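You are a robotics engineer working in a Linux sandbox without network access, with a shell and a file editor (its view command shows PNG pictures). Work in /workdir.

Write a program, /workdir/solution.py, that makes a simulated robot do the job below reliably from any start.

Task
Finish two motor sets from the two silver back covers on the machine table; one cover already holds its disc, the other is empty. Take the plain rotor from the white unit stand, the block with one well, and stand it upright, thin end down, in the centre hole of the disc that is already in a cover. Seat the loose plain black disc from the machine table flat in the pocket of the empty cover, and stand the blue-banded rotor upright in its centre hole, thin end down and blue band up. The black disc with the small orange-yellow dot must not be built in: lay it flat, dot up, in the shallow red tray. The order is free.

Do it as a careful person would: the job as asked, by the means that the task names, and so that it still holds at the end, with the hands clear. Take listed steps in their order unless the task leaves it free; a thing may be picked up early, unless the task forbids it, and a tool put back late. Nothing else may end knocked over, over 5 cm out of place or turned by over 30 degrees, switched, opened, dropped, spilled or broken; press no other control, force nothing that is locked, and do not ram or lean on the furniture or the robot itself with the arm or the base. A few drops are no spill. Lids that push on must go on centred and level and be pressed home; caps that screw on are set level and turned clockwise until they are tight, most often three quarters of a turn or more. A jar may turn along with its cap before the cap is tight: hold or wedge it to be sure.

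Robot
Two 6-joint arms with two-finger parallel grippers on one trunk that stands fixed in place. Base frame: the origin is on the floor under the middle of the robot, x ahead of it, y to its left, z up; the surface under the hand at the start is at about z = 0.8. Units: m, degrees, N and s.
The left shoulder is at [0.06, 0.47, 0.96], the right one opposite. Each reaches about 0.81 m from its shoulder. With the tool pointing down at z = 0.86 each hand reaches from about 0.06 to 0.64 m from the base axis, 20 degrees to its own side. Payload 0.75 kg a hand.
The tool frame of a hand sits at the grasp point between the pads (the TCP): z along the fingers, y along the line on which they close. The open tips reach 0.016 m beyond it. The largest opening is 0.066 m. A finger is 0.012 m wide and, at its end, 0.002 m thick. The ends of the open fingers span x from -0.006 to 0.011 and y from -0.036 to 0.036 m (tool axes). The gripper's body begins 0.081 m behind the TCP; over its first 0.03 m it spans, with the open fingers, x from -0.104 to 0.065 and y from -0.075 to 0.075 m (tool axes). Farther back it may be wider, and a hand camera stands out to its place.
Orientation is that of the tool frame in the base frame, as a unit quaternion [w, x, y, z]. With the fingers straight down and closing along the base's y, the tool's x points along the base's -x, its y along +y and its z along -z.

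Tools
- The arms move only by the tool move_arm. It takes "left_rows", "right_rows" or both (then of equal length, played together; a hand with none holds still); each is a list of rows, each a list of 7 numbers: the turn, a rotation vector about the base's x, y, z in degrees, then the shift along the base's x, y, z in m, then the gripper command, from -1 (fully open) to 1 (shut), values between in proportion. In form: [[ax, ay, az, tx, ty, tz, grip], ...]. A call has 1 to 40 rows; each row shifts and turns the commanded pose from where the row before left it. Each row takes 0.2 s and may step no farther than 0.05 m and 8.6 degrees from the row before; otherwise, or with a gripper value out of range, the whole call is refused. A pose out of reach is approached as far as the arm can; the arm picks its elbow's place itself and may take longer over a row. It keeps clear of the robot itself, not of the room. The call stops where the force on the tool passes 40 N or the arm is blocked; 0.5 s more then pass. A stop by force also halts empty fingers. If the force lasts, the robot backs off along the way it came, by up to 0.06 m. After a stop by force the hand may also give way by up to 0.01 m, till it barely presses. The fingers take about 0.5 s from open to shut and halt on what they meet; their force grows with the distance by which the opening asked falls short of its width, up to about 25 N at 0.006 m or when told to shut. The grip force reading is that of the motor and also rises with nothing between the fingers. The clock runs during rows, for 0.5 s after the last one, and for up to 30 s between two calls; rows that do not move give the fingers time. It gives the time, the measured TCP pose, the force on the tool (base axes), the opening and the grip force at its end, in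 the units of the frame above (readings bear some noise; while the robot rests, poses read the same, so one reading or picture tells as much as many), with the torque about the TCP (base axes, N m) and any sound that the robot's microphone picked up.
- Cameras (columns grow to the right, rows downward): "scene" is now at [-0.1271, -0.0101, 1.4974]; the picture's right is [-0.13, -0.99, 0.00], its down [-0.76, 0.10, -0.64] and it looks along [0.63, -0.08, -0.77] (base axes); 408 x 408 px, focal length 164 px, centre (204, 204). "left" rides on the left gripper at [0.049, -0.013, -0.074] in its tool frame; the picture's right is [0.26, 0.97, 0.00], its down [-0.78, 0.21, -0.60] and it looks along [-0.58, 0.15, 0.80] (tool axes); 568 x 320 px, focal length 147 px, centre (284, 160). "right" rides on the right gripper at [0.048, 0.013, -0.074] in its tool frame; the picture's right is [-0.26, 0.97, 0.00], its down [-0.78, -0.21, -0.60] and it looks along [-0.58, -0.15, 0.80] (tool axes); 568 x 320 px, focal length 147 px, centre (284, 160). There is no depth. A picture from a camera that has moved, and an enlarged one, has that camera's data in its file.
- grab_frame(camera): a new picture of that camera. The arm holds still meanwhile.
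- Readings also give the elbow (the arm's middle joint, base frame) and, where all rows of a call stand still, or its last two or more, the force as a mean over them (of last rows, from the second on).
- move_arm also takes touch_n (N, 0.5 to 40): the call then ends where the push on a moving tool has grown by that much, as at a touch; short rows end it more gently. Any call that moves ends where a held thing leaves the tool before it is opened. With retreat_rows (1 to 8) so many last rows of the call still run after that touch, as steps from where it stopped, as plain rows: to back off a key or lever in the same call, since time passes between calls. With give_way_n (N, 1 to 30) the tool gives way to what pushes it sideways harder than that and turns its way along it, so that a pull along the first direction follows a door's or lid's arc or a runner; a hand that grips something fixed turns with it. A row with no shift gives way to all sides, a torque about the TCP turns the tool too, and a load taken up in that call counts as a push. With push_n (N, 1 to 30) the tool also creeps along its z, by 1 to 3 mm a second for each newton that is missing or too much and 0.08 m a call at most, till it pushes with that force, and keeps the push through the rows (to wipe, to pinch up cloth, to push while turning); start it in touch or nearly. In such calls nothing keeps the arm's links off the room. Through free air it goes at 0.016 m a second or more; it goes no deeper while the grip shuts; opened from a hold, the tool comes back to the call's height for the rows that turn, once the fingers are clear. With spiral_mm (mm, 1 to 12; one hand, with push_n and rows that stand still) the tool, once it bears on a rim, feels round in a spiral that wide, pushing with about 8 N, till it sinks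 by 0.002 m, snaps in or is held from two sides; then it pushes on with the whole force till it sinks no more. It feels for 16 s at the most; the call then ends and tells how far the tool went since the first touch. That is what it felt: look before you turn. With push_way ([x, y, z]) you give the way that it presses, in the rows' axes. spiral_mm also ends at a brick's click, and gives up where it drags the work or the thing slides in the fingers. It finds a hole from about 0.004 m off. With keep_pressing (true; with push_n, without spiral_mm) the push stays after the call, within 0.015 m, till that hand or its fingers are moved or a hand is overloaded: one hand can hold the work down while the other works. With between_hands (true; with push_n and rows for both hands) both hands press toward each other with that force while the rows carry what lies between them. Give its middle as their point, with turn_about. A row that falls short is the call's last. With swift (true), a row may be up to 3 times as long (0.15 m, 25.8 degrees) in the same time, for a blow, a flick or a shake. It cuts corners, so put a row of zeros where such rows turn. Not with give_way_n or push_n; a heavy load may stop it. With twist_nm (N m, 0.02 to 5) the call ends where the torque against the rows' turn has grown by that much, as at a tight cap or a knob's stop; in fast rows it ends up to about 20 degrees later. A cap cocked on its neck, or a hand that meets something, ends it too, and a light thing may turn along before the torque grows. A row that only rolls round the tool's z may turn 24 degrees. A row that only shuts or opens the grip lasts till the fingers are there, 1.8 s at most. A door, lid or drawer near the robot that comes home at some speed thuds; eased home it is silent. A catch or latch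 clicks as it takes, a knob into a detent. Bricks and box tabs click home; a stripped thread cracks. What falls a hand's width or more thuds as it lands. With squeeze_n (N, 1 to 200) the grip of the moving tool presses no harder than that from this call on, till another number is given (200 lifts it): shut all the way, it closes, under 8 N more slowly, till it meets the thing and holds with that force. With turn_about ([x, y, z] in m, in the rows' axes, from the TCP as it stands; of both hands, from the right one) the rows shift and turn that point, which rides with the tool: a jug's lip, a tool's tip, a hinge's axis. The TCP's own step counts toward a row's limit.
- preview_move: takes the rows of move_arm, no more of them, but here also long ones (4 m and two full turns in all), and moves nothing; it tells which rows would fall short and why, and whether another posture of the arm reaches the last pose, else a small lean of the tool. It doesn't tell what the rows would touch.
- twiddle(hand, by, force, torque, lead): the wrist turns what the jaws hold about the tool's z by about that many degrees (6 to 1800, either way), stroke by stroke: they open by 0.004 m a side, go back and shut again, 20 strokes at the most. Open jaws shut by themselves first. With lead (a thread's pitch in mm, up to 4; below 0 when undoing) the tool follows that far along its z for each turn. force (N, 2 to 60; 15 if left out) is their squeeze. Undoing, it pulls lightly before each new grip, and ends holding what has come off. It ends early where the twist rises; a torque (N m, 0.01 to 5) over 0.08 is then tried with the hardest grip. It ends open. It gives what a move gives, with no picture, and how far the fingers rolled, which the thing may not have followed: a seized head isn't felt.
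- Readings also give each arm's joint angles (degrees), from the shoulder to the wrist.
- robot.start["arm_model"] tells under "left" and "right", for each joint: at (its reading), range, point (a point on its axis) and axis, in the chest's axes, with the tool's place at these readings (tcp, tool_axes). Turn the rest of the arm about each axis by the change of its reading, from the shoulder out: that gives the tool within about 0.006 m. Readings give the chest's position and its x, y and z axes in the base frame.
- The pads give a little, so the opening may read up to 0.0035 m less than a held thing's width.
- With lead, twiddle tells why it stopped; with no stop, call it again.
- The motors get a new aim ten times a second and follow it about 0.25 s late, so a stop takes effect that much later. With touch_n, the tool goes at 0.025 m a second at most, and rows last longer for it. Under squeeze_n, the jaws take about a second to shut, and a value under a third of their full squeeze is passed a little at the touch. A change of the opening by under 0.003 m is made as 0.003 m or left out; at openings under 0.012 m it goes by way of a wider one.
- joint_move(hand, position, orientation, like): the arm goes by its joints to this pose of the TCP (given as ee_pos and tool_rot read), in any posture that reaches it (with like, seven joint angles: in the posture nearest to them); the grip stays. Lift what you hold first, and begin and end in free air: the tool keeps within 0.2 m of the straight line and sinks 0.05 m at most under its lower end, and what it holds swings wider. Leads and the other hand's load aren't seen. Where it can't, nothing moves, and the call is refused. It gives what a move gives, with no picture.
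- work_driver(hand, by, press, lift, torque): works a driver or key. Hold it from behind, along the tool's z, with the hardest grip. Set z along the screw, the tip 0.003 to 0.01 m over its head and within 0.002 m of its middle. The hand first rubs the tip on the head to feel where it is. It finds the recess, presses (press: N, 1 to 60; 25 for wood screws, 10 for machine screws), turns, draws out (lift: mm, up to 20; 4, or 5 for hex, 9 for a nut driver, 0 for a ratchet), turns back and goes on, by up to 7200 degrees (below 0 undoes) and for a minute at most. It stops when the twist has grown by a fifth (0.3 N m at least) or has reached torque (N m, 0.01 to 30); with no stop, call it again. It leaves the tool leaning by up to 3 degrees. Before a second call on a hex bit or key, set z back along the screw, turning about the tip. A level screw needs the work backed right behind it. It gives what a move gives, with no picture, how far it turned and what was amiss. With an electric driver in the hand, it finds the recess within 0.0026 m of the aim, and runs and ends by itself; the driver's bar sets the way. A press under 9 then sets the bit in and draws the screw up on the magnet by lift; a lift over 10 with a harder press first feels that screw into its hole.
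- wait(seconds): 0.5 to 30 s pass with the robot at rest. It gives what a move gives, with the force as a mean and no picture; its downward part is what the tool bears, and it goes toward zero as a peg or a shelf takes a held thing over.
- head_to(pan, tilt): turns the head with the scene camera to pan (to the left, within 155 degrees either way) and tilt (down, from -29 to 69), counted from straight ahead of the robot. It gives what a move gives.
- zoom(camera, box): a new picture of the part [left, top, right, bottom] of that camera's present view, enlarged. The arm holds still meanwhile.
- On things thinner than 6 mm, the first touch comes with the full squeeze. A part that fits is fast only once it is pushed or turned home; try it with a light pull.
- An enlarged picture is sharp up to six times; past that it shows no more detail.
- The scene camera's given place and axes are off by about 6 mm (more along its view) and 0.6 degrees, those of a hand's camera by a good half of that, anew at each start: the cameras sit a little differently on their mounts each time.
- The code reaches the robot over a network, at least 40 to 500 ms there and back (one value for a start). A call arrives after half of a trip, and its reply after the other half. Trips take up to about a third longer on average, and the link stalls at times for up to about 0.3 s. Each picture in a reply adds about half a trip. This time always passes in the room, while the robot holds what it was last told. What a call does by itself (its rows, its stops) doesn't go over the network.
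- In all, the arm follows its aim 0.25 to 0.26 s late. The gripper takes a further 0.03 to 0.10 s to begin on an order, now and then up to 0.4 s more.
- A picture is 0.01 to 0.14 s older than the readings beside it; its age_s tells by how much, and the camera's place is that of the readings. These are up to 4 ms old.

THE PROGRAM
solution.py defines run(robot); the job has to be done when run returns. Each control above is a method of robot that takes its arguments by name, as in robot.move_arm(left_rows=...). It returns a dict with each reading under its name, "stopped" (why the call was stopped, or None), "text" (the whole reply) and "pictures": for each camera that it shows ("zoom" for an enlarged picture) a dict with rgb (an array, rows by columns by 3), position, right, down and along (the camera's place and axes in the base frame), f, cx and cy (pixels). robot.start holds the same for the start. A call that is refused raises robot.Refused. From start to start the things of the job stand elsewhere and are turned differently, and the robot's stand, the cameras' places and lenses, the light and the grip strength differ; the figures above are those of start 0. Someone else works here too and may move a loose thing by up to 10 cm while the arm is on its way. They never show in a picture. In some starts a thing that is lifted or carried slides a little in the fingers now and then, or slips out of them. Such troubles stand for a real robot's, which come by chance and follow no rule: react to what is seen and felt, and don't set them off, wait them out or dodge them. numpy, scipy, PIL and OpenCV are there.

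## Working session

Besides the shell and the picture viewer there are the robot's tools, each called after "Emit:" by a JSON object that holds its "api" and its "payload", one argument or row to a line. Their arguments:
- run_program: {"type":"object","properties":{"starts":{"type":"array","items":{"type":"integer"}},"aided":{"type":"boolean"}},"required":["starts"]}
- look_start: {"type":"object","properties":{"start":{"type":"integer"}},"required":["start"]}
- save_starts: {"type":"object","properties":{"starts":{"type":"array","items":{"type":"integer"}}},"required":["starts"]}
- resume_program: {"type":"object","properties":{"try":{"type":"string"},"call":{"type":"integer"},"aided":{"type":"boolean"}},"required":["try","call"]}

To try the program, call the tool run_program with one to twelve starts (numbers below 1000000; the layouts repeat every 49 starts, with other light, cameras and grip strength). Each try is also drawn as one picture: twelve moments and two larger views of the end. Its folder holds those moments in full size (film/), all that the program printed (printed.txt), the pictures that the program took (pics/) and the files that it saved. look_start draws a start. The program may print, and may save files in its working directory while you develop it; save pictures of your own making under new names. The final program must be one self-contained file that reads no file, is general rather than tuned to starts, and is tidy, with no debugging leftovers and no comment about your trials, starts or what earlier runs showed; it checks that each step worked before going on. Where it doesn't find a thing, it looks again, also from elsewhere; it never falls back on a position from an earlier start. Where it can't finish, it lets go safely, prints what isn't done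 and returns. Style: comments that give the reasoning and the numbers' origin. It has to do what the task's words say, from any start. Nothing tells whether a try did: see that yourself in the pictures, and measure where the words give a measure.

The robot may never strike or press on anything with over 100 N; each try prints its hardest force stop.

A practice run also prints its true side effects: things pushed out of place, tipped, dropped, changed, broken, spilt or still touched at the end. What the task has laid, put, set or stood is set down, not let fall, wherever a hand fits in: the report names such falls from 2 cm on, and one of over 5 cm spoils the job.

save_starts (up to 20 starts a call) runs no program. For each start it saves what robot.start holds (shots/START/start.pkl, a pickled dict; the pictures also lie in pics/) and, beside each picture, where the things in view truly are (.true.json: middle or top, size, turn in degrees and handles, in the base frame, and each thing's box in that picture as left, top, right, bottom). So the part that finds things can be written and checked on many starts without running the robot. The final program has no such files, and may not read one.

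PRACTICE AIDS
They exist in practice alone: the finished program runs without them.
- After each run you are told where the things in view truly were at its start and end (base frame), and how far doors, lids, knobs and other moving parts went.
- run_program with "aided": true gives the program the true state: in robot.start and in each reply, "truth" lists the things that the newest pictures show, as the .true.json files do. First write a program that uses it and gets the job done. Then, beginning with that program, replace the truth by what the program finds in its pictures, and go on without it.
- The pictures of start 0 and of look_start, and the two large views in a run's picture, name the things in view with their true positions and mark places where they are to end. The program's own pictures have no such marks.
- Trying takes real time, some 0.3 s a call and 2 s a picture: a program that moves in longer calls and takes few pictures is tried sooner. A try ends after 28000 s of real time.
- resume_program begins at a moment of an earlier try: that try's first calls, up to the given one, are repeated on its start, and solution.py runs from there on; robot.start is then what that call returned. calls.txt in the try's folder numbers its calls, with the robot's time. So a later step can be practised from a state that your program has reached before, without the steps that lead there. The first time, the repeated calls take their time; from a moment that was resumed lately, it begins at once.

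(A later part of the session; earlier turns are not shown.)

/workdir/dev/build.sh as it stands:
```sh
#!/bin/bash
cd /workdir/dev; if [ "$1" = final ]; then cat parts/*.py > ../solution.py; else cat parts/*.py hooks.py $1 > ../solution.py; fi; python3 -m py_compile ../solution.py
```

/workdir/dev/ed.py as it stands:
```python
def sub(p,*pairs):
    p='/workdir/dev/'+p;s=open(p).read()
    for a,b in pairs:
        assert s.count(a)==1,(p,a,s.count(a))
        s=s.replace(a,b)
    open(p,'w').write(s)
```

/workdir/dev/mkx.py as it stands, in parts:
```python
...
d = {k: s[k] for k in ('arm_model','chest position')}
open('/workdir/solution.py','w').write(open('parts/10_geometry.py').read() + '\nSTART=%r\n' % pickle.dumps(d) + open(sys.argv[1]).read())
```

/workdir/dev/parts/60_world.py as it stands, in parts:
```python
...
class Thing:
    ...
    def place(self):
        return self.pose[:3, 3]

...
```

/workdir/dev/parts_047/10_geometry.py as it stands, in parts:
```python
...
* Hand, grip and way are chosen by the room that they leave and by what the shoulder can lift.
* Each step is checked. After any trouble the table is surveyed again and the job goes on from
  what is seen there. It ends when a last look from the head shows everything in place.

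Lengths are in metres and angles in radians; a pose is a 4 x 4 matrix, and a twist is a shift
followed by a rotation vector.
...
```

```bash
cd /workdir/dev && cat parts/80_job.py
```

```text
# ---------------------------------------------------------------- the job

class Job:
    """Takes, carries and sets down; every step is checked with a camera before the next."""

    ATTEMPTS, RETRIES, ROUNDS = 8, 5, 70    # grips on one thing, tries with one grip, steps in all
    # Places and headings of the left hand, mirrored for the right, that overlook half the table.
    LOOKOUTS = [((0.46, 0.24, 1.06), -50 * DEG), ((0.42, 0.12, 1.06), 0.0)]

    def __init__(self, robot):
        self.world = world = World(robot)
        self.planner, self.errors = Planner(world), (Trouble, robot.Refused)
        # What goes where, in this order: no rotor stands in the way of the first one, and the
        # pocket is filled before the dotted disc passes over it and might fall in.
        self.anchors = {world.plain_rotor: world.built_in_disc, world.plain_disc: world.empty_cover,
                        world.dotted_disc: world.tray, world.blue_rotor: world.plain_disc}
        self.attempts, self.retries, self.searches = collections.Counter(), 0, 0
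        self.relays = collections.Counter()     # tries left to take up a thing that fell into its berth

    def has_berth(self, thing):
        """Whether the place for a thing is known and, for the blue-banded rotor, built."""
        anchor = self.anchors[thing]
        return self.is_done(anchor) if anchor in self.anchors else anchor.is_known

    def is_done(self, thing):
        anchor = self.anchors[thing]
        if not thing.is_known or thing.holder or not self.has_berth(thing):
            return False
        pose = inverse(anchor.pose) @ thing.pose
        if anchor is self.world.tray:
            return Tray.holds(pose) and tilt_of(pose) < 4 * DEG and not thing.may_be_flipped
        if is_disc(thing):
            return thing.is_seated and thing.host is anchor
        foot = apply(pose, Rotor.FOOT * UP)
        return np.hypot(*foot[:2]) < 4 * MM and foot[2] < -15 * MM and tilt_of(pose) < 6 * DEG

    def berth_of(self, thing):
        anchor = self.anchors[thing]
        if anchor is self.world.tray:
            places = apply(frame(axes=anchor.pose[:3, :3]), [(x * MM, y * MM, Tray.FLOOR + Disc.THICKNESS)
                                                             for x in (-22, 0, 22) for y in (-22, 0, 22)])
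            return Berth(anchor, [frame(place, turn) for place in places for turn in HEADINGS], rise=45 * MM)
        if is_disc(thing):      # the pocket has no room for fingers, so they come to rest on its rim
            place, touching = (Cover.TOP - RIM_BELOW_TIPS + Disc.THICKNESS) * UP, (anchor,)
            return Berth(anchor, [frame(place, turn) for turn in HEADINGS], touching)
        place, touching = -(Cover.seat[2, 3] + Rotor.FOOT) * UP, (anchor, anchor.host)
        return Berth(anchor, [frame(place, turn) for turn in HEADINGS], touching, rise=45 * MM)

    def park(self, arm):
        """Beside the work, where the head sees past the arm."""
        place = 0.33, np.sign(arm.chain.shoulder[1]) * 0.44, 1.04
        if np.linalg.norm(arm.tool[:3, 3] - place) > 0.03:
            self.planner.travel(arm, frame(place, attitude(0, 0)))

    def make_way(self, arm):
        for other in self.world.arms:
            if other is not arm:
                self.park(other)

    def take(self, thing, arm, grip, stance):
        world, part = self.world, inverse(grip)
        out = way_out(thing, thing.pose, thing.pose @ stance @ grip)

        def short_of_it(share, more=0.0):
            """The pose at which the thing would lie in a hand that is still on its way in."""
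            return shifted(thing.pose, share * out + more * unit(out))

        arm.set_jaws(opening_for(thing))
        stands = [short_of_it(1, more) @ stance @ grip for more in (0.05, 0.025, 0)]
        self.planner.travel(arm, next((tool for tool in stands if self.planner.is_clear(arm, tool)), stands[-1]))
        world.measure_fingers(arm)
        world.confirm(arm, thing)
        world.look_round(arm, 2, thing)
        arm.line(part, short_of_it(1))
        world.confirm(arm, thing)
        arm.settle(part, short_of_it(1), spreads((1.5, 1.5, 3), (1.5, 1.5, 4)))
        out = way_out(thing, thing.pose, arm.tool)
        arm.line(part, short_of_it(0, 2 * MM), step=5 * MM)
        world.confirm(arm, thing)
        arm.settle(part, thing.pose, spreads((1.2, 1.2, 0.8) if is_disc(thing) else 2, (1.5, 1.5, 4)))
        arm.set_jaws(0)
        if thing.holder:
            if arm.opening < 2 * Disc.RADIUS - 5.5 * MM:
                raise Trouble(f"the {arm.side} hand has missed the {thing.name}")
            thing.holder.held, thing.may_be_flipped = None, False
        # The jaws centre the thing. Its y is laid along them, as it can slide only across that.
        local = inverse(arm.tool) @ thing.pose
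        across = unit(np.cross([0, 1, 0], local[:3, 2]))
        local = frame(local[:3, 3] * [1, 0, 1], np.c_[across, np.cross(local[:3, 2], across), local[:3, 2]])
        thing.put(arm.tool @ local, spreads((1, 0.5, 1), (1.5, 2, 0)), arm)
        arm.held, arm.held_width, self.retries = thing, 2 * thing.shape.RADIUS - 1.5 * MM, 0
        self.check_hold(arm)
        self.relays[thing] = 0

    def check_hold(self, arm):
        self.check_width(arm)
        self.world.confirm(arm, arm.held)

    def check_width(self, arm):
        """The pads give by up to 3.5 mm. A rotor that slides down is caught by its thin shaft."""
        thing, reading = arm.held, f"the fingers, which read {arm.opening / MM:.0f} mm"
        if abs(arm.opening - arm.held_width) < 4 * MM:
            return
        if not is_disc(thing) and arm.opening > 8 * MM:
            self.world.find_in_hand(arm)
            raise Trouble(f"the {thing.name} has slid in {reading}")
        if is_disc(thing) and thing.place[2] > TABLE_Z + 25 * MM:
            thing.may_be_flipped = True
            if thing is self.world.dotted_disc:
                self.relays[thing] = 2      # even if it has landed in the tray, it is to be laid there
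        self.world.lose(thing)
        raise Trouble(f"the {thing.name} is not in {reading}")

    def lift(self, arm):
        """Straight up until the load is clear. Only a rotor in a hole has to keep its own line."""
        thing = arm.held
        if is_lying(thing, thing.pose) and thing.lowest < TABLE_Z + 4 * MM:
            shift = self.planner.way_in(arm, thing, thing.pose, inverse(thing.local))[1]
            if shift.any():
                arm.drag(shift)
                self.check_hold(arm)
        if is_disc(thing) or tilt_of(thing.pose) > 25 * DEG:
            way, tolerance = UP, spreads((3, 3, 0.3), (1, 1, 3))
        else:
            way, tolerance = thing.pose[:3, 2], spreads(0.1, (0.1, 0.1, 3))
        goal = shifted(thing.pose, self.planner.rise_to_clear(thing) * way)
        for _ in range(3):
            if thing.place[2] > goal[2, 3] - 7 * MM:
                return
            arm.line(thing.local, goal, 4 * MM, tolerance)
        raise Trouble(f"the {thing.name} does not come up")

    def bring_over(self, arm, berth):
        """Carry the load to above a berth. Gives its pose there as a function of the height."""
        grip = inverse(arm.held.local)
        merit, choice = self.planner.best_choice(arm, arm.held, grip, berth)
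        if merit == -np.inf:
            self.retries = max(self.retries, self.RETRIES - 1)      # only another grip can help
            raise Trouble(f"the {arm.side} hand cannot set the {arm.held.name} down there")
        self.planner.travel(arm, berth.pose(choice, berth.rise) @ grip)
        return functools.partial(berth.pose, choice)

    def set_down(self, arm, berth):
        world, thing, host = self.world, arm.held, berth.anchor.host or berth.anchor

        def look():
            self.check_hold(arm)
            return world.confirm(arm, host)

        self.lift(arm)
        self.check_hold(arm)
        if thing.may_be_flipped and not world.is_face_up(arm):
            return self.turn_over(arm)
        thing.may_be_flipped = False
        goal = self.bring_over(arm, berth)
        look()
        world.look_round(arm, 2, host)
        if not is_disc(thing):
            self.insert(arm, berth.anchor, goal, look)
            self.let_go(arm, host.pose @ Rotor.on_foot, spreads(0.5, (0.7, 0.7, 0)), host)
            world.confirm(arm, host)
            if not world.look(arm, thing):
                world.lose(thing)
                raise Trouble(f"the {thing.name} is not seen upright in its cover")
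            return
        arm.line(thing.local, goal(10 * MM))
        if host is world.tray:      # its wall may now hide half of the disc
            self.check_width(arm)
            world.confirm(arm, host)
            self.lower_disc(arm, goal, 4)
            self.let_go(arm, goal(0), spreads((4, 4, 1), (1, 1, 0)), host)
            world.confirm(arm, thing)
        else:
            look()
            self.lower_disc(arm, goal, 0.8)
            self.let_go(arm, host.pose @ Cover.seat, spreads((1.5, 1.5, 0), 0), host)
            self.check_seat(arm, thing)

    def turn_over(self, giver):
        """Hand a disc that has fallen face down to the other hand, which takes it from beneath."""
        disc, taker = giver.held, next(arm for arm in self.world.arms if arm is not giver)
        pose, grip, stance = self.planner.meeting(giver, taker)
        self.planner.travel(giver, pose @ inverse(disc.local))
        self.check_hold(giver)
        disc.flip()
        try:
            self.take(disc, taker, grip, stance)
        finally:
            if giver.held:
                disc.flip()
            empty = taker if giver.held else giver
            self.withdraw(empty)
            self.park(empty)

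    def lower_disc(self, arm, goal, play):
        """Centre it to within the play (mm) for where it passes a pocket's rim, and bring it to rest."""
        part = arm.held.local
        arm.settle(part, shifted(goal(2 * MM), 3.5 * MM * arm.arc(part)), spreads((play, play, 2), (1.5, 1.5, 4)), 8)
        for below in (1.5, 4, 8):
            arm.dip(part, goal(-below * MM))
            if arm.held.place[2] < goal(1.2 * MM)[2, 3]:
                break

    def check_seat(self, arm, disc):
        """A disc that has caught on the pocket's rim slopes by 10 degrees and lies 5 mm too high."""
        world, cover = self.world, disc.host
        world.belief.loosen(disc.name, spreads((1.5, 1.5, 3), (6, 6, 0)))
        world.confirm(arm, cover)
        if not world.look(arm, disc):
            world.lose(disc)
            raise Trouble(f"the {disc.name} does not show in the pocket")
        if disc.local[2, 3] - Cover.seat[2, 3] < 2.5 * MM and tilt_of(disc.local) < 5 * DEG:
            world.seat(disc, cover)
            world.look(arm, cover)

    def push_home(self, disc):
        """Look closely at a disc that lies over the pocket. If it has caught on the rim, the shut
        fingertips push its high edge toward the middle, where it drops in."""
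        cover, height = disc.host, Cover.TOP + 4 * MM

        def point_at(*places):
            arm, axes = self.planner.pointer(places, (disc, cover))
            self.make_way(arm)
            self.planner.travel(arm, frame(places[0], axes) @ inverse(Gripper.POINT))
            return arm, Gripper.POINT @ frame(axes=axes.T)

        arm, _ = point_at(cover.place + 75 * MM * UP)
        self.check_seat(arm, disc)
        if not disc.is_seated:
            high = -unit(disc.pose[:3, 2] * [1, 1, 0])
            start = (disc.place - cover.place) * [1, 1, 0] + (Disc.RADIUS + 12 * MM) * high + height * UP
            end = (Cover.POCKET - 3 * MM) * high + height * UP
            arm, tip = point_at(*(cover.place + place for place in (start + 30 * MM * UP, start, end)))
            self.world.confirm(arm, cover)
            arm.set_jaws(0)
            arm.line(tip, frame(cover.place + start))
            arm.settle(tip, frame(cover.place + start), spreads((3, 3, 1), 5))
            arm.line(tip, frame(cover.place + end), step=2 * MM, free=False)
            arm.line(tip, frame(cover.place + 75 * MM * UP))
            arm.set_jaws(opening_for(disc))
            disc.put(cover.pose @ Cover.seat, spreads((1.5, 1.5, 0), 0), host=cover)
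            self.check_seat(arm, disc)

    def insert(self, arm, disc, goal, look):
        """Put the rotor's foot through the disc and on into the bearing in the pocket's floor."""
        world, rotor, cover, depth = self.world, arm.held, disc.host, Cover.seat[2, 3]

        def foot_to(height, back=0.0):
            """The foot, and its goal at a height over the disc's face, or farther back on its arc."""
            foot = rotor.local @ Rotor.foot
            return foot, shifted(goal(depth + height) @ Rotor.foot, aside * [1, 1, 0] + back * arm.arc(foot))

        def height():
            return -arm.miss(arm.joints, *foot_to(0))[0][2]

        def look_twice():
            if not any([look(), world.look(None, cover)]):
                raise Trouble("no camera shows the hole")

        def enters(level, back):
            """Line up for a hole's mouth and dip into it; whether the foot gets past."""
            arm.settle(*foot_to(level - 0.5 * MM, back), spreads((0.6, 0.6, 1.5), (1.5, 1.5, 5)))
            for below in (4.5, 6, 9):
                arm.dip(*foot_to(level - below * MM))
                if height() < level - 2.5 * MM:
                    return True
            return False

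        # The hand's camera is unsure along its line of sight, which the head sees from the side.
        # If the foot still lands on the hub, the hole is felt for all round; the foot's chamfer
        # finds it from 1.5 mm off.
        for aside in np.vstack([0 * UP, 0 * UP, 2.3 * MM * circle(6)[[0, 3, 1, 4, 2, 5]]]):
            arm.line(*foot_to(6 * MM))
            look_twice()
            if enters(0, 3.5 * MM):
                break
        else:
            raise Trouble("the rotor does not go into the disc")
        # The disc has 2 mm of play and now goes along with the foot, but the bearing is in the
        # cover's middle. After a miss, the disc shows where the foot really is.
        aside = aside + cover.place - disc.place
        for around in np.vstack([0 * UP, 1.3 * MM * circle(4), 0 * UP]):
            if enters(-Disc.THICKNESS, 4.5 * MM):
                break
            arm.line(*foot_to(-5 * MM))
            world.belief.loosen(disc.name, disc.sliding(1.5, 0))
            look_twice()
            aside = (rotor.pose @ Rotor.foot)[:3, 3] + cover.place - 2 * disc.place + around
        else:
            raise Trouble("the rotor does not go into the bearing")
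        for _ in range(3):
            arm.line(*foot_to(-depth - 3 * MM), step=3 * MM, free=False)
            if height() > -depth + 4 * MM:      # it may be home all the same, having slid in the fingers
                look_twice()
            if height() < -depth + 4 * MM:
                return
        raise Trouble("the rotor does not go home")

    def let_go(self, arm, pose, sigma, host=None):
        """Open and draw back; the thing should then be at this pose, give or take sigma."""
        thing, arm.held = arm.held, None
        thing.put(pose, sigma, host=host)
        arm.set_jaws(opening_for(thing))
        arm.shift(way_out(thing, pose, arm.tool) + (30 * MM * UP if is_disc(thing) else 0), step=5 * MM)

    def put_aside(self, arm, berth=None):
        """Lay what a hand holds on a free place of the table. This has to work even unseen."""
        thing = arm.held
        berth = berth or Berth(None, [pose for spare in self.planner.spare_berths(thing) for pose in spare.poses])
        self.lift(arm)
        goal = self.bring_over(arm, berth)
        self.check_width(arm)
        self.world.look_round(arm, 2)
        arm.line(thing.local, goal(10 * MM))
        arm.line(thing.local, goal(-4 * MM), step=3 * MM, free=False)
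        self.let_go(arm, goal(0), spreads(0.5, 0.3))
        self.world.belief.loosen(thing.name, thing.sliding(5, 5))

    def put_down_here(self, arm):
        """The last resort with a load: lower it where it is, until it meets something."""
        thing = arm.held
        with contextlib.suppress(*self.errors):
            arm.shift((TABLE_Z - thing.lowest) * UP, step=3 * MM, free=False)
        with contextlib.suppress(*self.errors):
            self.let_go(arm, thing.pose, spreads(5, 5))
        self.world.lose(thing)

    def withdraw(self, arm):
        """Open an empty hand and draw it off whatever it is near: along its fingers, or else up."""
        if arm.grip > 0.9:
            arm.set_jaws(min(arm.opening + 14 * MM, 66 * MM))
        for way in -arm.tool[:3, 2], UP:
            if self.planner.free_room(arm, arm.joints) < 10 * MM:
                with contextlib.suppress(Trouble):
                    arm.shift(52 * MM * way, step=5 * MM)

    def take_stock(self):
        """Clear the head's view and look at everything."""
        for arm in self.world.arms:
            self.withdraw(arm)
            self.park(arm)
            self.world.measure_fingers(arm)
        self.world.survey()

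    def search_by_hand(self):
        """Look for what the head does not find from above either half of the table."""
        self.searches += 1
        for arm in self.world.arms:
            if len(self.world.known()) < len(self.world.things):
                side = np.sign(arm.chain.shoulder[1])
                place, heading = self.LOOKOUTS[self.searches % len(self.LOOKOUTS)]
                self.planner.travel(arm, frame(np.multiply(place, (1, side, 1)), attitude(side * heading, 30 * DEG)))
                self.world.look_round(arm, 3)
                self.world.survey(arm, recheck=False)
                self.park(arm)

    def go_on_with(self, arm):
        """After trouble with a thing in the hand: find its berth again, or else lay it aside."""
        thing = arm.held
        self.check_width(arm)
        self.retries += 1
        if self.retries > self.RETRIES + 2:
            return self.put_down_here(arm)
        self.lift(arm)
        for eye in arm, None:
            if not self.has_berth(thing):
                self.world.survey(eye, recheck=False)
        if self.has_berth(thing) and self.retries < self.RETRIES:
            self.set_down(arm, self.berth_of(thing))
        else:
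            self.put_aside(arm)

    def move(self, thing):
        """Bring a thing to its berth, or to where the other hand reaches it."""
        self.attempts[thing] += 1
        self.relays[thing] -= 1
        if thing.in_cover and thing.host is self.anchors[thing] and np.hypot(*thing.local[:2, 3]) < Cover.POCKET:
            return self.push_home(thing)
        berth = self.berth_of(thing)
        plan = self.planner.plan(thing, berth)
        if not plan:
            self.world.doubt(thing)
            raise Trouble(f"no hand can bring the {thing.name} to its place")
        (arm, grip, stance), spare = plan
        self.make_way(arm)
        self.take(thing, arm, grip, stance)
        if spare:
            self.put_aside(arm, spare)
        else:
            self.set_down(arm, berth)

    def run(self):
        """Work until a look from the head shows all done, or nothing is left to try."""
        world, in_doubt = self.world, True
        for _ in range(self.ROUNDS):
            try:
                laden = next((arm for arm in world.arms if arm.held), None)
                if laden:
                    self.go_on_with(laden)
                    continue
                if in_doubt:
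                    self.take_stock()
                ready = [thing for thing in self.anchors if thing.is_known and self.has_berth(thing)
                         and (self.relays[thing] > 0 or not self.is_done(thing)) and self.attempts[thing] < self.ATTEMPTS]
                if world.stand.shape is FullStand:      # not found yet, and tall enough to be hit on any way
                    ready = []
                if len(world.known()) < len(world.things) and self.searches < (1 if ready else 4):
                    self.search_by_hand()
                elif ready:
                    self.move(min(ready, key=lambda thing: self.attempts[thing] // 3))
                elif in_doubt:
                    break
                in_doubt = not ready
            except self.errors as trouble:
                print(trouble)
                in_doubt = True

    def wind_up(self):
        """Leave nothing in the hands and say what is missing."""
        for arm in self.world.arms:
            if arm.held:
                with contextlib.suppress(*self.errors):
                    self.put_aside(arm)
            if arm.held:
                self.put_down_here(arm)
        for thing, anchor in self.anchors.items():
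            if not self.is_done(thing):
                print(f"Not done: the {thing.name} is not seen in place in the {anchor.name}.")


def run(robot):
    job = Job(robot)
    try:
        job.run()
    finally:
        job.wind_up()
```

```bash
cd /workdir/dev && cat hooks.py | head -80; ./build.sh final; awk 'length > 125 {print FILENAME": "FNR": "length}' ../solution.py; grep -n -B3 '^# ------' ../solution.py | head -70; python3 -m pyflakes ../solution.py 2>&1 | head
```

```text
# ================================================================ development only
import pickle, time, traceback, os
np.set_printoptions(suppress=True, linewidth=220, precision=1)
_LOG = None; _STATE = dict(truth=[], clock=0, n=0, calls=0); _U = np.repeat([MM, DEG], 3)
def _log(*a): print('%6.1f c%-3d' % (_STATE['clock'], _STATE['calls']), *a, file=_LOG, flush=True)
_NAMES = {'stand': 'white unit stand', 'tray': 'red reject tray', 'filled cover': 'back cover', 'empty cover': 'back cover', 'built-in disc': 'inertia disc',
          'plain disc': 'inertia disc', 'dotted disc': 'test disc', 'plain rotor': 'rotor', 'blue-banded rotor': 'blue banded rotor'}
_OFF = {'stand': .034, 'tray': .015, 'filled cover': .012, 'empty cover': .012, 'built-in disc': -.0045, 'plain disc': -.0045, 'dotted disc': -.0032, 'plain rotor': .013, 'blue-banded rotor': .013}
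def _err(thing):
    c = apply(thing.pose, _OFF[thing.name] * UP)
    T = [x for x in _STATE['truth'] if x['name'] == _NAMES[thing.name] and 'centre' in x]
    if not T: return 'at %s tilt %.1f' % (c * 1e3, tilt_of(thing.pose) / DEG)
    k = min(T, key=lambda x: np.linalg.norm(x['centre'] - c))
    return 'err %s tilt %.1f/%s true %s' % ((c - k['centre']) * 1e3, tilt_of(thing.pose) / DEG, k.get('tilt'), k['centre'])
class _Robot:
    def __init__(s, r): s.r = r; s.start = r.start; s.Refused = r.Refused
    def __getattr__(s, name):
        def call(**kw):
            r = getattr(s.r, name)(**kw); _STATE['calls'] += 1
            if 'truth' in r and r.get('pictures'):
                new = [x for x in r['truth'] if 'centre' in x]
                twin = lambda x, y: x['name'] == y['name'] and (x['name'] not in ('back cover', 'inertia disc') or np.linalg.norm(np.subtract(x['centre'], y['centre'])) < 0.06)
                _STATE['truth'] = [x for x in _STATE['truth'] if not any(twin(x, y) for y in new)] + new
            _STATE['clock'] = r.get('clock', _STATE['clock']); _STATE['last'] = r
            return r
        return call
_best_fit = best_fit
def best_fit(view, outline_at, pose, spread, *a):
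    f = _best_fit(view, outline_at, pose, spread, *a); _STATE['fit'] = (f, outline_at, pose, spread); return f
_measure = World.measure
def _m(self, view, eye, thing):
    t = time.process_time(); r = _measure(self, view, eye, thing); f, outline_at, pose, spread = _STATE['fit']; _STATE['n'] += 1
    _log('  v%03d' % _STATE['n'], eye.name, thing.name, 'HELD' if thing.holder else '', 'ok' if r else 'FAIL', 'f%d' % view.f,
         f and 'sup %.2f n %d sur %.1f' % (f.support, f.count, f.surprise), _err(thing), '%.1fs' % (time.process_time() - t))
    if eye.arm or thing.holder:
        im = np.clip(view.rgb, 0, 255).astype(np.uint8).copy()
        for P, c in ((pose, (0, 255, 0)), (f and f.pose, (255, 0, 0))):
            if P is not None:
                for p in in_picture(view, outline_at(P), P)[1]: im[int(round(p[1])), int(round(p[0]))] = c
        cv2.imwrite('v%03d.png' % _STATE['n'], im[:, :, ::-1])
    if eye.arm or thing.holder or _STATE.get('saved') is not view or not r:
        _STATE['saved'] = view
        pickle.dump(dict(rgb=cv2.imencode('.png', np.clip(view.rgb, 0, 255).astype(np.uint8))[1], f=view.f, centre=view.centre, hidden=np.packbits(view.hidden), pose=pose, spread=spread, shape=thing.shape.__name__, name=thing.name, held=bool(thing.holder),
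                     screens=self.screens(thing), fit=f and f.pose, ok=bool(r), eye=eye.name, read_pose=view.read_pose, truth=_STATE['truth'], joints=eye.arm and eye.arm.joints), open('v%03d.pkl' % _STATE['n'], 'wb'))
    return r
World.measure = _m
def _wrap(cls, name, after=None, before=None):
    old = getattr(cls, name)
    def new(self, *a, **k):
        if before: _log(before(self, *a, **k))
        r = old(self, *a, **k)
        if after: _log(after(self, r, *a, **k))
        return r
    setattr(cls, name, new)
_wrap(World, 'find', lambda s, r, v, e, t: 'find %s %s' % (t.name, 'MISSING' if t.base is None else '%s %s' % (t.shape.__name__, _err(t))))
_wrap(World, 'measure_fingers', lambda s, r, a: 'fingers %s %s %s' % (a.side, a in s.measured, s.belief[a.keys[2]] / _U))
def _F(s): return np.array(_STATE['last'][s.side + '_ft_force']).round().astype(int)
_wrap(Arm, 'line', lambda s, r, p, g, *a, **k: ' line miss %s F %s over %.1f' % (-s.miss(s.joints, p, g)[0][:5] / _U[:5], _F(s), s.overload(s.joints)))
_wrap(Arm, 'edge_toward', lambda s, r, p, g, *a, **k: ' edge miss %s F %s' % (-s.miss(s.joints, p, g)[0][:5] / _U[:5], _F(s)))
_wrap(Arm, 'dip', lambda s, r, p, g: ' dip miss %s F %s' % (-s.miss(s.joints, p, g)[0][:5] / _U[:5], _F(s)))
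_wrap(Planner, 'relieve', lambda s, r, a: ' relieved q %s over %.1f limit %.1f' % (a.joints / DEG, a.overload(a.joints), a.limit))
_follow = Arm.follow; _MOVES = []
def _f(self, path, free=True):
    before = self.joints.copy(); full = np.vstack([before, path]); way = np.tanh((full[-1] - full[-2]) / (0.01 * DEG)); aim = self.chain.solve(shifted(self.chain.pose(self.aim(full[-1], way)), self.bias[:3]) @ frame(axes=rot(self.bias[3:])))
    _follow(self, path, free)
    _MOVES.append(dict(side=self.side, mass=self.held.shape.MASS if self.held else 0, path=full, way=way, aim=aim, after=self.joints.copy(), F=_STATE['last'][self.side + '_ft_force'], learn=free, call=_STATE['calls']))
    pickle.dump(_MOVES, open('moves.pkl', 'wb'))
Arm.follow = _f
_wrap(Arm, 'set_jaws', lambda s, r, o: ' jaws %.0f -> %.1f' % (o / MM, s.opening / MM))
_wrap(Planner, 'travel', lambda s, r, a, g: ' travel %s to %s miss %s q %s zero %s' % (a.side, g[:3, 3] * 1e3, twist_between(g, a.tool) / _U, a.joints / DEG, a.belief[a.keys[0]] / DEG))
_wrap(Job, 'take', lambda s, r, t, a, g, st: 'taken; grip error %s' % (twist_between(g, inverse(t.local)) / _U), lambda s, t, a, g, st: 'TAKE %s %s lean %.0f' % (t.name, a.side, np.arccos(-g[2, 2]) / DEG))
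_wrap(Job, 'set_down', None, lambda s, a, b: 'SET %s' % a.held.name)
_wrap(Job, 'check_seat', lambda s, r, a, d: 'seat %s %s' % (d.is_seated, d.local[:3, 3] / MM))
_wrap(Job, 'push_home', None, lambda s, d: 'PUSH')
_wrap(Job, 'put_aside', None, lambda s, a, b=None: 'ASIDE %s %s' % (a.held.name, b and b.poses[0][:3, 2:].T))
_wrap(Job, 'put_down_here', None, lambda s, a: 'HERE')
_wrap(Arm, 'drag', None, lambda s, d: 'DRAG %s' % (d / MM))
_wrap(Job, 'take_stock', lambda s, r: 'STOCK done %s' % [int(s.is_done(t)) for t in s.anchors])
33-    """A step did not come out as it should; the text says what was seen."""
34-
35-
36:# ---------------------------------------------------------------- geometry
--
197-        return (joints + np.pi) % (2 * np.pi) - np.pi
198-
199-
200:# ---------------------------------------------------------------- pictures
--
332-        return steps[best + 1] + 0.5 * fraction, peak[rows, best]
333-
334-
335:# ---------------------------------------------------------------- shapes
--
655-        return np.vstack(cls.on_both(points, opening))
656-
657-
658:# ---------------------------------------------------------------- what is known, and how well
--
812-    return max(fits, key=lambda fit: fit.support - 0.004 * fit.surprise ** 2, default=None)
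813-
814-
815:# ---------------------------------------------------------------- one arm
--
1069-        self.send([self.aim(self.joints)] * 4)
1070-
1071-
1072:# ---------------------------------------------------------------- seeing the things
--
1555-            elif cover_of[thing].is_known:      # it stays in its pocket, though a rotor may hide it
1556-                self.seat(thing, cover_of[thing])
1557-                self.measure(view, eye, thing)
1558:# ---------------------------------------------------------------- choosing grips and ways
--
1853-        arm.follow(best[1])
1854-
1855-
1856:# ---------------------------------------------------------------- the job
python3.13: No module named pyflakes
```

```bash
cd /workdir/dev && cat st.sh; cat lg.sh; cat sl.sh; ./st.sh 050
```

```text
#!/bin/bash
# st.sh RUN : one line of events per start
for d in /workdir/runs/$1_start*; do r=$(basename $d); echo "$r: $(./lg.sh $r | awk '/TAKE/{printf " T:%s%s/%s%s", substr($4,1,1), substr($5,1,1), substr($6,1,1), $8} /SET/{printf " S"} / dip /{printf "."} /PUSH/{printf " PUSH"} /DRAG/{printf "d"} /DROP/{printf " DROP"} /HERE/{printf " HERE"} /ASIDE/{printf " ASIDE"} /TURN /{printf " TURN"} /SEARCH/{printf " SEARCH"} /INHAND/{printf " INHAND"} /STOCK/{printf " |"} /MISSING/{printf " miss:%s",$4} /BLIND/{printf " b:%s%s",substr($4,1,1),substr($5,1,1)} /FORGET/{printf " F:%s%s",substr($4,1,1),substr($5,1,1)} /PRINT/{printf " !"} /Traceback/{printf " CRASH"}')"; done
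#!/bin/bash
# lg.sh RUN_startS [from] [to]
cat /workdir/runs/$1/log.txt | sed 's/  */ /g; s/\[ /[/g; s/ \]/]/g; s/blue-banded/blue/; s/ true \[[^]]*\]//; s/\.\([] ]\)/\1/g; s/ [0-9.]*s$//' | cut -c1-170 | sed -n "${2:-1},${3:-\$}p"
#!/bin/bash
for d in "$@"; do r=$(basename $d); [ -f $d/log.txt ] && ./lg.sh $r | awk -v r=$r '/TAKE/{n=$4" "$5} /taken/{t=$1;m=""} / line miss| travel |relieved| edge | dip /{m=m substr($3,1,1)} /left the tool|has slid|not in the fingers/{ if($1!=last && ($0 ~ /left the tool|has slid/ || prev !~ /provoked|left the tool/)) {print r, n, "dt", $1-t, m, $9,$10,$11; last=$1}} {prev=$0}'; done | cut -c1-100
050_start113:  | T:pr/l45 S... T:pd/r15 S. T:dd/r25 S. T:br/r60 Sd... |
050_start122:  | T:pr/l45 S.. T:pd/r5 S. T:dd/r35 ! | T:dd/r35 S. T:br/r55 Sd.. |
050_start123:  | T:pr/l50 S..... T:pd/r15 S. T:dd/r25 S. T:br/r60 Sd.. |
050_start124:  | T:pr/l45 S.. T:pd/r5 S. T:dd/r35 S ! ! | T:dd/r35 S. T:br/r55 Sd.. |
050_start125:  | T:pr/l45 S.. T:pd/r5 S.. PUSH T:dd/r15 S ! ! | T:dd/r25 S. T:br/r60 Sd.. |
050_start126:  | T:pr/l45 S.. T:pd/r15 S. T:dd/l15 ASIDE T:dd/r35 S.. T:br/r65 Sd.. |
050_start127:  | T:pr/l50 S... T:pd/r5 S. T:dd/r15 S. T:br/r60 Sd.. |
050_start128:  | T:pr/l45 S.. T:pd/r5 S... T:dd/r25 S. T:br/r60 Sd... |
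050_start129:  | T:pr/l45 S.. T:pd/r5 S. T:dd/r25 S.. T:br/r60 Sd.... |
050_start130:  | T:pr/l45 S.. T:pd/r5 S ! ! | T:pd/r15 S. T:dd/r15 S. T:br/r60 Sd... |
050_start131:  | T:pr/l45 S.. T:pd/r15 S. T:dd/r25 S. T:br/r60 ! | T:br/r55 S.... |
050_start132:  | T:pr/l45 S... T:pd/r15 S... T:dd/r35 S.. T:br/r60 Sd... |
```

```bash
cd /workdir/dev && tail -c 100 parts/60_world.py | od -c | tail -3; printf '\n\n' >> parts/60_world.py; python3 - <<'E'
from ed import sub
sub('parts/10_geometry.py', ("""* Each step is checked. After any trouble the table is surveyed again and the job goes on from
  what is seen there. It ends when a last look from the head shows everything in place.
""", """* Each step is checked. After any trouble the table is surveyed again and the job goes on from
  what is seen there; a disc that has fallen face down is turned over from hand to hand.
* The job ends when a last look from the head shows everything in place.
"""))
E
./build.sh final; grep -n -B3 '^# ------.*choosing' ../solution.py; ./build.sh; cp -r parts parts_050
```

```text
0000120   e   (   v   i   e   w   ,       e   y   e   ,       t   h   i
0000140   n   g   )  \n
0000144
1558-                self.measure(view, eye, thing)
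1559-
1560-
1561:# ---------------------------------------------------------------- choosing grips and ways
```

Emit:
{"api": "run_program", "payload": {
  "starts": [133,134,135,136,137,147,148,149,150,151,152,153],
  "aided": true
}}

```text
start 133: the program ran to its end; ended at 297 s after 205 calls; force stops 0; side effects: none; picture: runs/051_start133/film.png
truly, at the start (base frame, m): rotor middle [0.527, 0.065, 0.912], turned -90.0 degrees; inertia disc bore top [0.465, 0.23, 0.798], turned -102.0 degrees; inertia disc middle [0.36, -0.203, 0.804], turned -26.0 degrees; back cover pocket top [0.509, -0.152, 0.813], turned -30.0 degrees; blue banded rotor middle [0.505, -0.253, 0.82], turned -90.0 degrees; inertia disc bore top [0.36, -0.203, 0.785], turned 157.0 degrees; test disc middle [0.381, 0.045, 0.806], turned 53.0 degrees; red reject tray top [0.7, -0.251, 0.803], turned -64.0 degrees; back cover middle [0.509, -0.152, 0.812], turned -28.0 degrees; bench scale middle [0.46, -0.45, 0.809], turned -90.0 degrees; bench scale tare button middle [0.374, -0.505, 0.819], slid to -0.0 (shut 0.0, open 0.002); top drawer middle [0.486, 0.626, 0.637], slid to 0.0 (shut 0.0, open 0.34); white unit stand middle [0.527, 0.065, 0.834], turned -90.0 degrees; back button middle [0.622, 0.4, 0.839], slid to -0.0 (shut 0.0, open 0.004); red reject tray middle [0.7, -0.251, 0.815], turned -64.0 degrees; arbor press ram middle [0.71, -0.45, 1.123], slid to 0.0 (shut 0.0, open 0.039)
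truly, at the end (base frame, m): rotor middle [0.467, 0.229, 0.88], turned -107.0 degrees; inertia disc bore top [0.467, 0.228, 0.798], turned -102.0 degrees; inertia disc middle [0.508, -0.148, 0.817], turned 1.0 degrees; back cover pocket top [0.508, -0.149, 0.813], turned -29.0 degrees; blue banded rotor middle [0.509, -0.148, 0.88], turned 69.0 degrees; inertia disc bore top [0.508, -0.148, 0.798], turned -176.0 degrees; test disc middle [0.68, -0.261, 0.81], turned 24.0 degrees; red reject tray top [0.7, -0.251, 0.803], turned -64.0 degrees; bench scale tare button middle [0.374, -0.505, 0.819], slid to -0.0 (shut 0.0, open 0.002); bench scale middle [0.46, -0.45, 0.809], turned -90.0 degrees; gauge measure button middle [0.395, -0.668, 0.842], slid to -0.0 (shut 0.0, open 0.004); inertia disc middle [0.467, 0.228, 0.817], turned -90.0 degrees; back cover middle [0.466, 0.229, 0.812], turned -90.0 degrees; back button middle [0.622, 0.4, 0.839], slid to -0.0 (shut 0.0, open 0.004); press button middle [0.622, 0.35, 0.839], slid to -0.0 (shut 0.0, open 0.004); arbor press ram middle [0.71, -0.45, 1.123], slid to 0.0 (shut 0.0, open 0.039)
truly, parts that move: bench scale tare button slides from 0 (shut) to 2 (open) mm: -0 at the start, -0 to -0 on the way, -0 at the end; top drawer slides from 0 (shut) to 340 (open) mm: 0 at the start, 0 to 0 on the way, 0 at the end; back button slides from 0 (shut) to 4 (open) mm: -0 at the start, -0 to -0 on the way, -0 at the end; arbor press ram slides from 0 (shut) to 39 (open) mm: 0 at the start, 0 to 0 on the way, 0 at the end; gauge measure button slides from 0 (shut) to 4 (open) mm: -0 at the start, -0 to -0 on the way, -0 at the end; gauge probe slides from 0 (shut) to 60 (open) mm: -0 at the start, -0 to -0 on the way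, -0 at the end; press button slides from 0 (shut) to 4 (open) mm: -0 at the start, -0 to -0 on the way, -0 at the end; index button slides from 0 (shut) to 4 (open) mm: -0 at the start, -0 to -0 on the way, -0 at the end
the right arm stopped: stopped in row 9 (right hand): the held thing left the tool; the commanded pose is now the measured one
the plain disc is not in the fingers, which read 0 mm
the right arm stopped: stopped in row 4 (right hand): the held thing left the tool; the commanded pose is now the measured one
the plain disc is not in the fingers, which read 0 mm

start 134: the program ran to its end; ended at 243 s after 155 calls; force stops 0; side effects: none; picture: runs/051_start134/film.png
truly, at the start (base frame, m): rotor middle [0.477, 0.015, 0.912], turned -90.0 degrees; inertia disc bore top [0.415, 0.18, 0.798], turned -102.0 degrees; inertia disc middle [0.303, -0.297, 0.804], turned -127.0 degrees; back cover pocket top [0.431, -0.178, 0.813], turned 138.0 degrees; blue banded rotor middle [0.455, -0.302, 0.82], turned -90.0 degrees; inertia disc bore top [0.303, -0.297, 0.785], turned 56.0 degrees; test disc middle [0.297, 0.025, 0.806], turned 21.0 degrees; red reject tray top [0.69, -0.286, 0.803], turned 29.0 degrees; arbor press ram middle [0.66, -0.5, 1.123], slid to 0.0 (shut 0.0, open 0.039); bench scale middle [0.41, -0.5, 0.809], turned -90.0 degrees; bench scale tare button middle [0.324, -0.555, 0.819], slid to -0.0 (shut 0.0, open 0.002); arbor press lever middle [0.666, -0.545, 1.228], turned to -0.0 degrees (shut 0.0, open 90.0); top drawer middle [0.436, 0.576, 0.637], slid to 0.0 (shut 0.0, open 0.34); back cover middle [0.431, -0.178, 0.812], turned 140.0 degrees; gauge measure button middle [0.345, -0.718, 0.842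], slid to -0.0 (shut 0.0, open 0.004); gauge probe middle [0.4, -0.794, 0.955], slid to -0.0 (shut 0.0, open 0.06)
truly, at the end (base frame, m): rotor middle [0.415, 0.179, 0.88], turned -170.0 degrees; inertia disc bore top [0.415, 0.18, 0.798], turned -102.0 degrees; inertia disc middle [0.432, -0.178, 0.817], turned -115.0 degrees; back cover pocket top [0.431, -0.178, 0.813], turned 138.0 degrees; blue banded rotor middle [0.433, -0.177, 0.88], turned 83.0 degrees; inertia disc bore top [0.432, -0.178, 0.798], turned 68.0 degrees; test disc middle [0.67, -0.298, 0.81], turned -51.0 degrees; red reject tray top [0.69, -0.286, 0.803], turned 29.0 degrees; bench scale tare button middle [0.324, -0.555, 0.819], slid to -0.0 (shut 0.0, open 0.002); bench scale middle [0.41, -0.5, 0.809], turned -90.0 degrees; gauge measure button middle [0.345, -0.718, 0.842], slid to -0.0 (shut 0.0, open 0.004); arbor press ram middle [0.66, -0.5, 1.123], slid to 0.0 (shut 0.0, open 0.039); inertia disc middle [0.415, 0.18, 0.817], turned -90.0 degrees; back cover middle [0.415, 0.18, 0.812], turned -90.0 degrees; back cover middle [0.431, -0.178, 0.812], turned 140.0 degrees; gauge probe middle [0.4, -0.794, 0.955], slid to -0.0 (shut 0.0, open 0.06)
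truly, parts that move: arbor press ram slides from 0 (shut) to 39 (open) mm: 0 at the start, 0 to 0 on the way, 0 at the end; bench scale tare button slides from 0 (shut) to 2 (open) mm: -0 at the start, -0 to -0 on the way, -0 at the end; arbor press lever turns from 0 (shut) to 90 (open) degrees: -0 at the start, -0 to -0 on the way, -0 at the end; top drawer slides from 0 (shut) to 340 (open) mm: 0 at the start, 0 to 0 on the way, 0 at the end; gauge measure button slides from 0 (shut) to 4 (open) mm: -0 at the start, -0 to -0 on the way, -0 at the end; gauge probe slides from 0 (shut) to 60 (open) mm: -0 at the start, -0 to -0 on the way, -0 at the end; index button slides from 0 (shut) to 4 (open) mm: -0 at the start, -0 to -0 on the way, -0 at the end; back button slides from 0 (shut) to 4 (open) mm: -0 at the start, -0 to -0 on the way, -0 at the end

start 135: the program ran to its end; ended at 373 s after 244 calls; force stops 0; side effects: none; picture: runs/051_start135/film.png
truly, at the start (base frame, m): rotor middle [0.477, 0.065, 0.912], turned -90.0 degrees; inertia disc bore top [0.415, 0.23, 0.798], turned -102.0 degrees; inertia disc middle [0.303, -0.165, 0.804], turned -52.0 degrees; back cover pocket top [0.444, -0.065, 0.813], turned 60.0 degrees; blue banded rotor middle [0.455, -0.253, 0.82], turned -90.0 degrees; inertia disc bore top [0.303, -0.165, 0.785], turned 131.0 degrees; test disc middle [0.303, 0.049, 0.806], turned -127.0 degrees; red reject tray top [0.665, -0.206, 0.803], turned -11.0 degrees; white unit stand middle [0.477, 0.065, 0.834], turned -90.0 degrees; inertia disc middle [0.415, 0.23, 0.817], turned -90.0 degrees; back cover middle [0.415, 0.23, 0.812], turned -90.0 degrees; back cover middle [0.444, -0.065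, 0.812], turned 62.0 degrees; press power switch middle [0.576, 0.25, 0.844], turned to 90.0 degrees (shut 0.0, open 90.0); red emergency stop middle [0.615, 0.195, 0.858], slid to 0.0 (shut 0.0, open 0.008); green rack middle [0.595, 0.01, 0.811], turned -90.0 degrees; counter reset button middle [0.572, 0.3, 0.839], slid to -0.0 (shut 0.0, open 0.004)
truly, at the end (base frame, m): rotor middle [0.415, 0.229, 0.88], turned -100.0 degrees; inertia disc bore top [0.415, 0.23, 0.798], turned -102.0 degrees; inertia disc middle [0.446, -0.065, 0.817], turned -44.0 degrees; back cover pocket top [0.445, -0.065, 0.813], turned 60.0 degrees; blue banded rotor middle [0.446, -0.065, 0.88], turned 70.0 degrees; inertia disc bore top [0.446, -0.065, 0.798], turned 139.0 degrees; test disc middle [0.643, -0.201, 0.81], turned 179.0 degrees; red reject tray top [0.665, -0.206, 0.803], turned -11.0 degrees; bench scale tare button middle [0.324, -0.505, 0.819], slid to -0.0 (shut 0.0, open 0.002); bench scale middle [0.41, -0.45, 0.809], turned -90.0 degrees; gauge measure button middle [0.345, -0.668, 0.842], slid to -0.0 (shut 0.0, open 0.004); index button middle [0.572, 0.45, 0.839], slid to -0.0 (shut 0.0, open 0.004); inertia disc middle [0.415, 0.23, 0.817], turned -90.0 degrees; gauge probe middle [0.4, -0.744, 0.955], slid to -0.0 (shut 0.0, open 0.06); back cover middle [0.415, 0.23, 0.812], turned -90.0 degrees; arbor press ram middle [0.66, -0.45, 1.123], slid to 0.0 (shut 0.0, open 0.039)
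truly, parts that move: press power switch turns from 0 (shut) to 90 (open) degrees: 90 at the start, 90 to 90 on the way, 90 at the end; red emergency stop slides from 0 (shut) to 8 (open) mm: 0 at the start, 0 to 0 on the way, 0 at the end; counter reset button slides from 0 (shut) to 4 (open) mm: -0 at the start, -0 to -0 on the way, -0 at the end; bench scale tare button slides from 0 (shut) to 2 (open) mm: -0 at the start, -0 to -0 on the way, -0 at the end; gauge measure button slides from 0 (shut) to 4 (open) mm: -0 at the start, -0 to -0 on the way, -0 at the end; gauge probe slides from 0 (shut) to 60 (open) mm: -0 at the start, -0 to -0 on the way, -0 at the end; index button slides from 0 (shut) to 4 (open) mm: -0 at the start, -0 to -0 on the way, -0 at the end; arbor press ram slides from 0 (shut) to 39 (open) mm: 0 at the start, 0 to 0 on the way, 0 at the end
the right arm stopped: stopped in row 8 (right hand): the held thing left the tool; the commanded pose is now the measured one
the plain disc is not in the fingers, which read 0 mm
the right arm stopped: stopped in row 5 (right hand): the held thing left the tool; the commanded pose is now the measured one
the plain disc is not in the fingers, which read 0 mm
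the right arm stopped: stopped in row 7 (right hand): the held thing left the tool; the commanded pose is now the measured one
the plain disc is not in the fingers, which read 0 mm
the right arm stopped: stopped in row 4 (right hand): the held thing left the tool; the commanded pose is now the measured one
the plain disc is not in the fingers, which read 0 mm

start 136: the program ran to its end; ended at 338 s after 176 calls; force stops 0; side effects: none; picture: runs/051_start136/film.png
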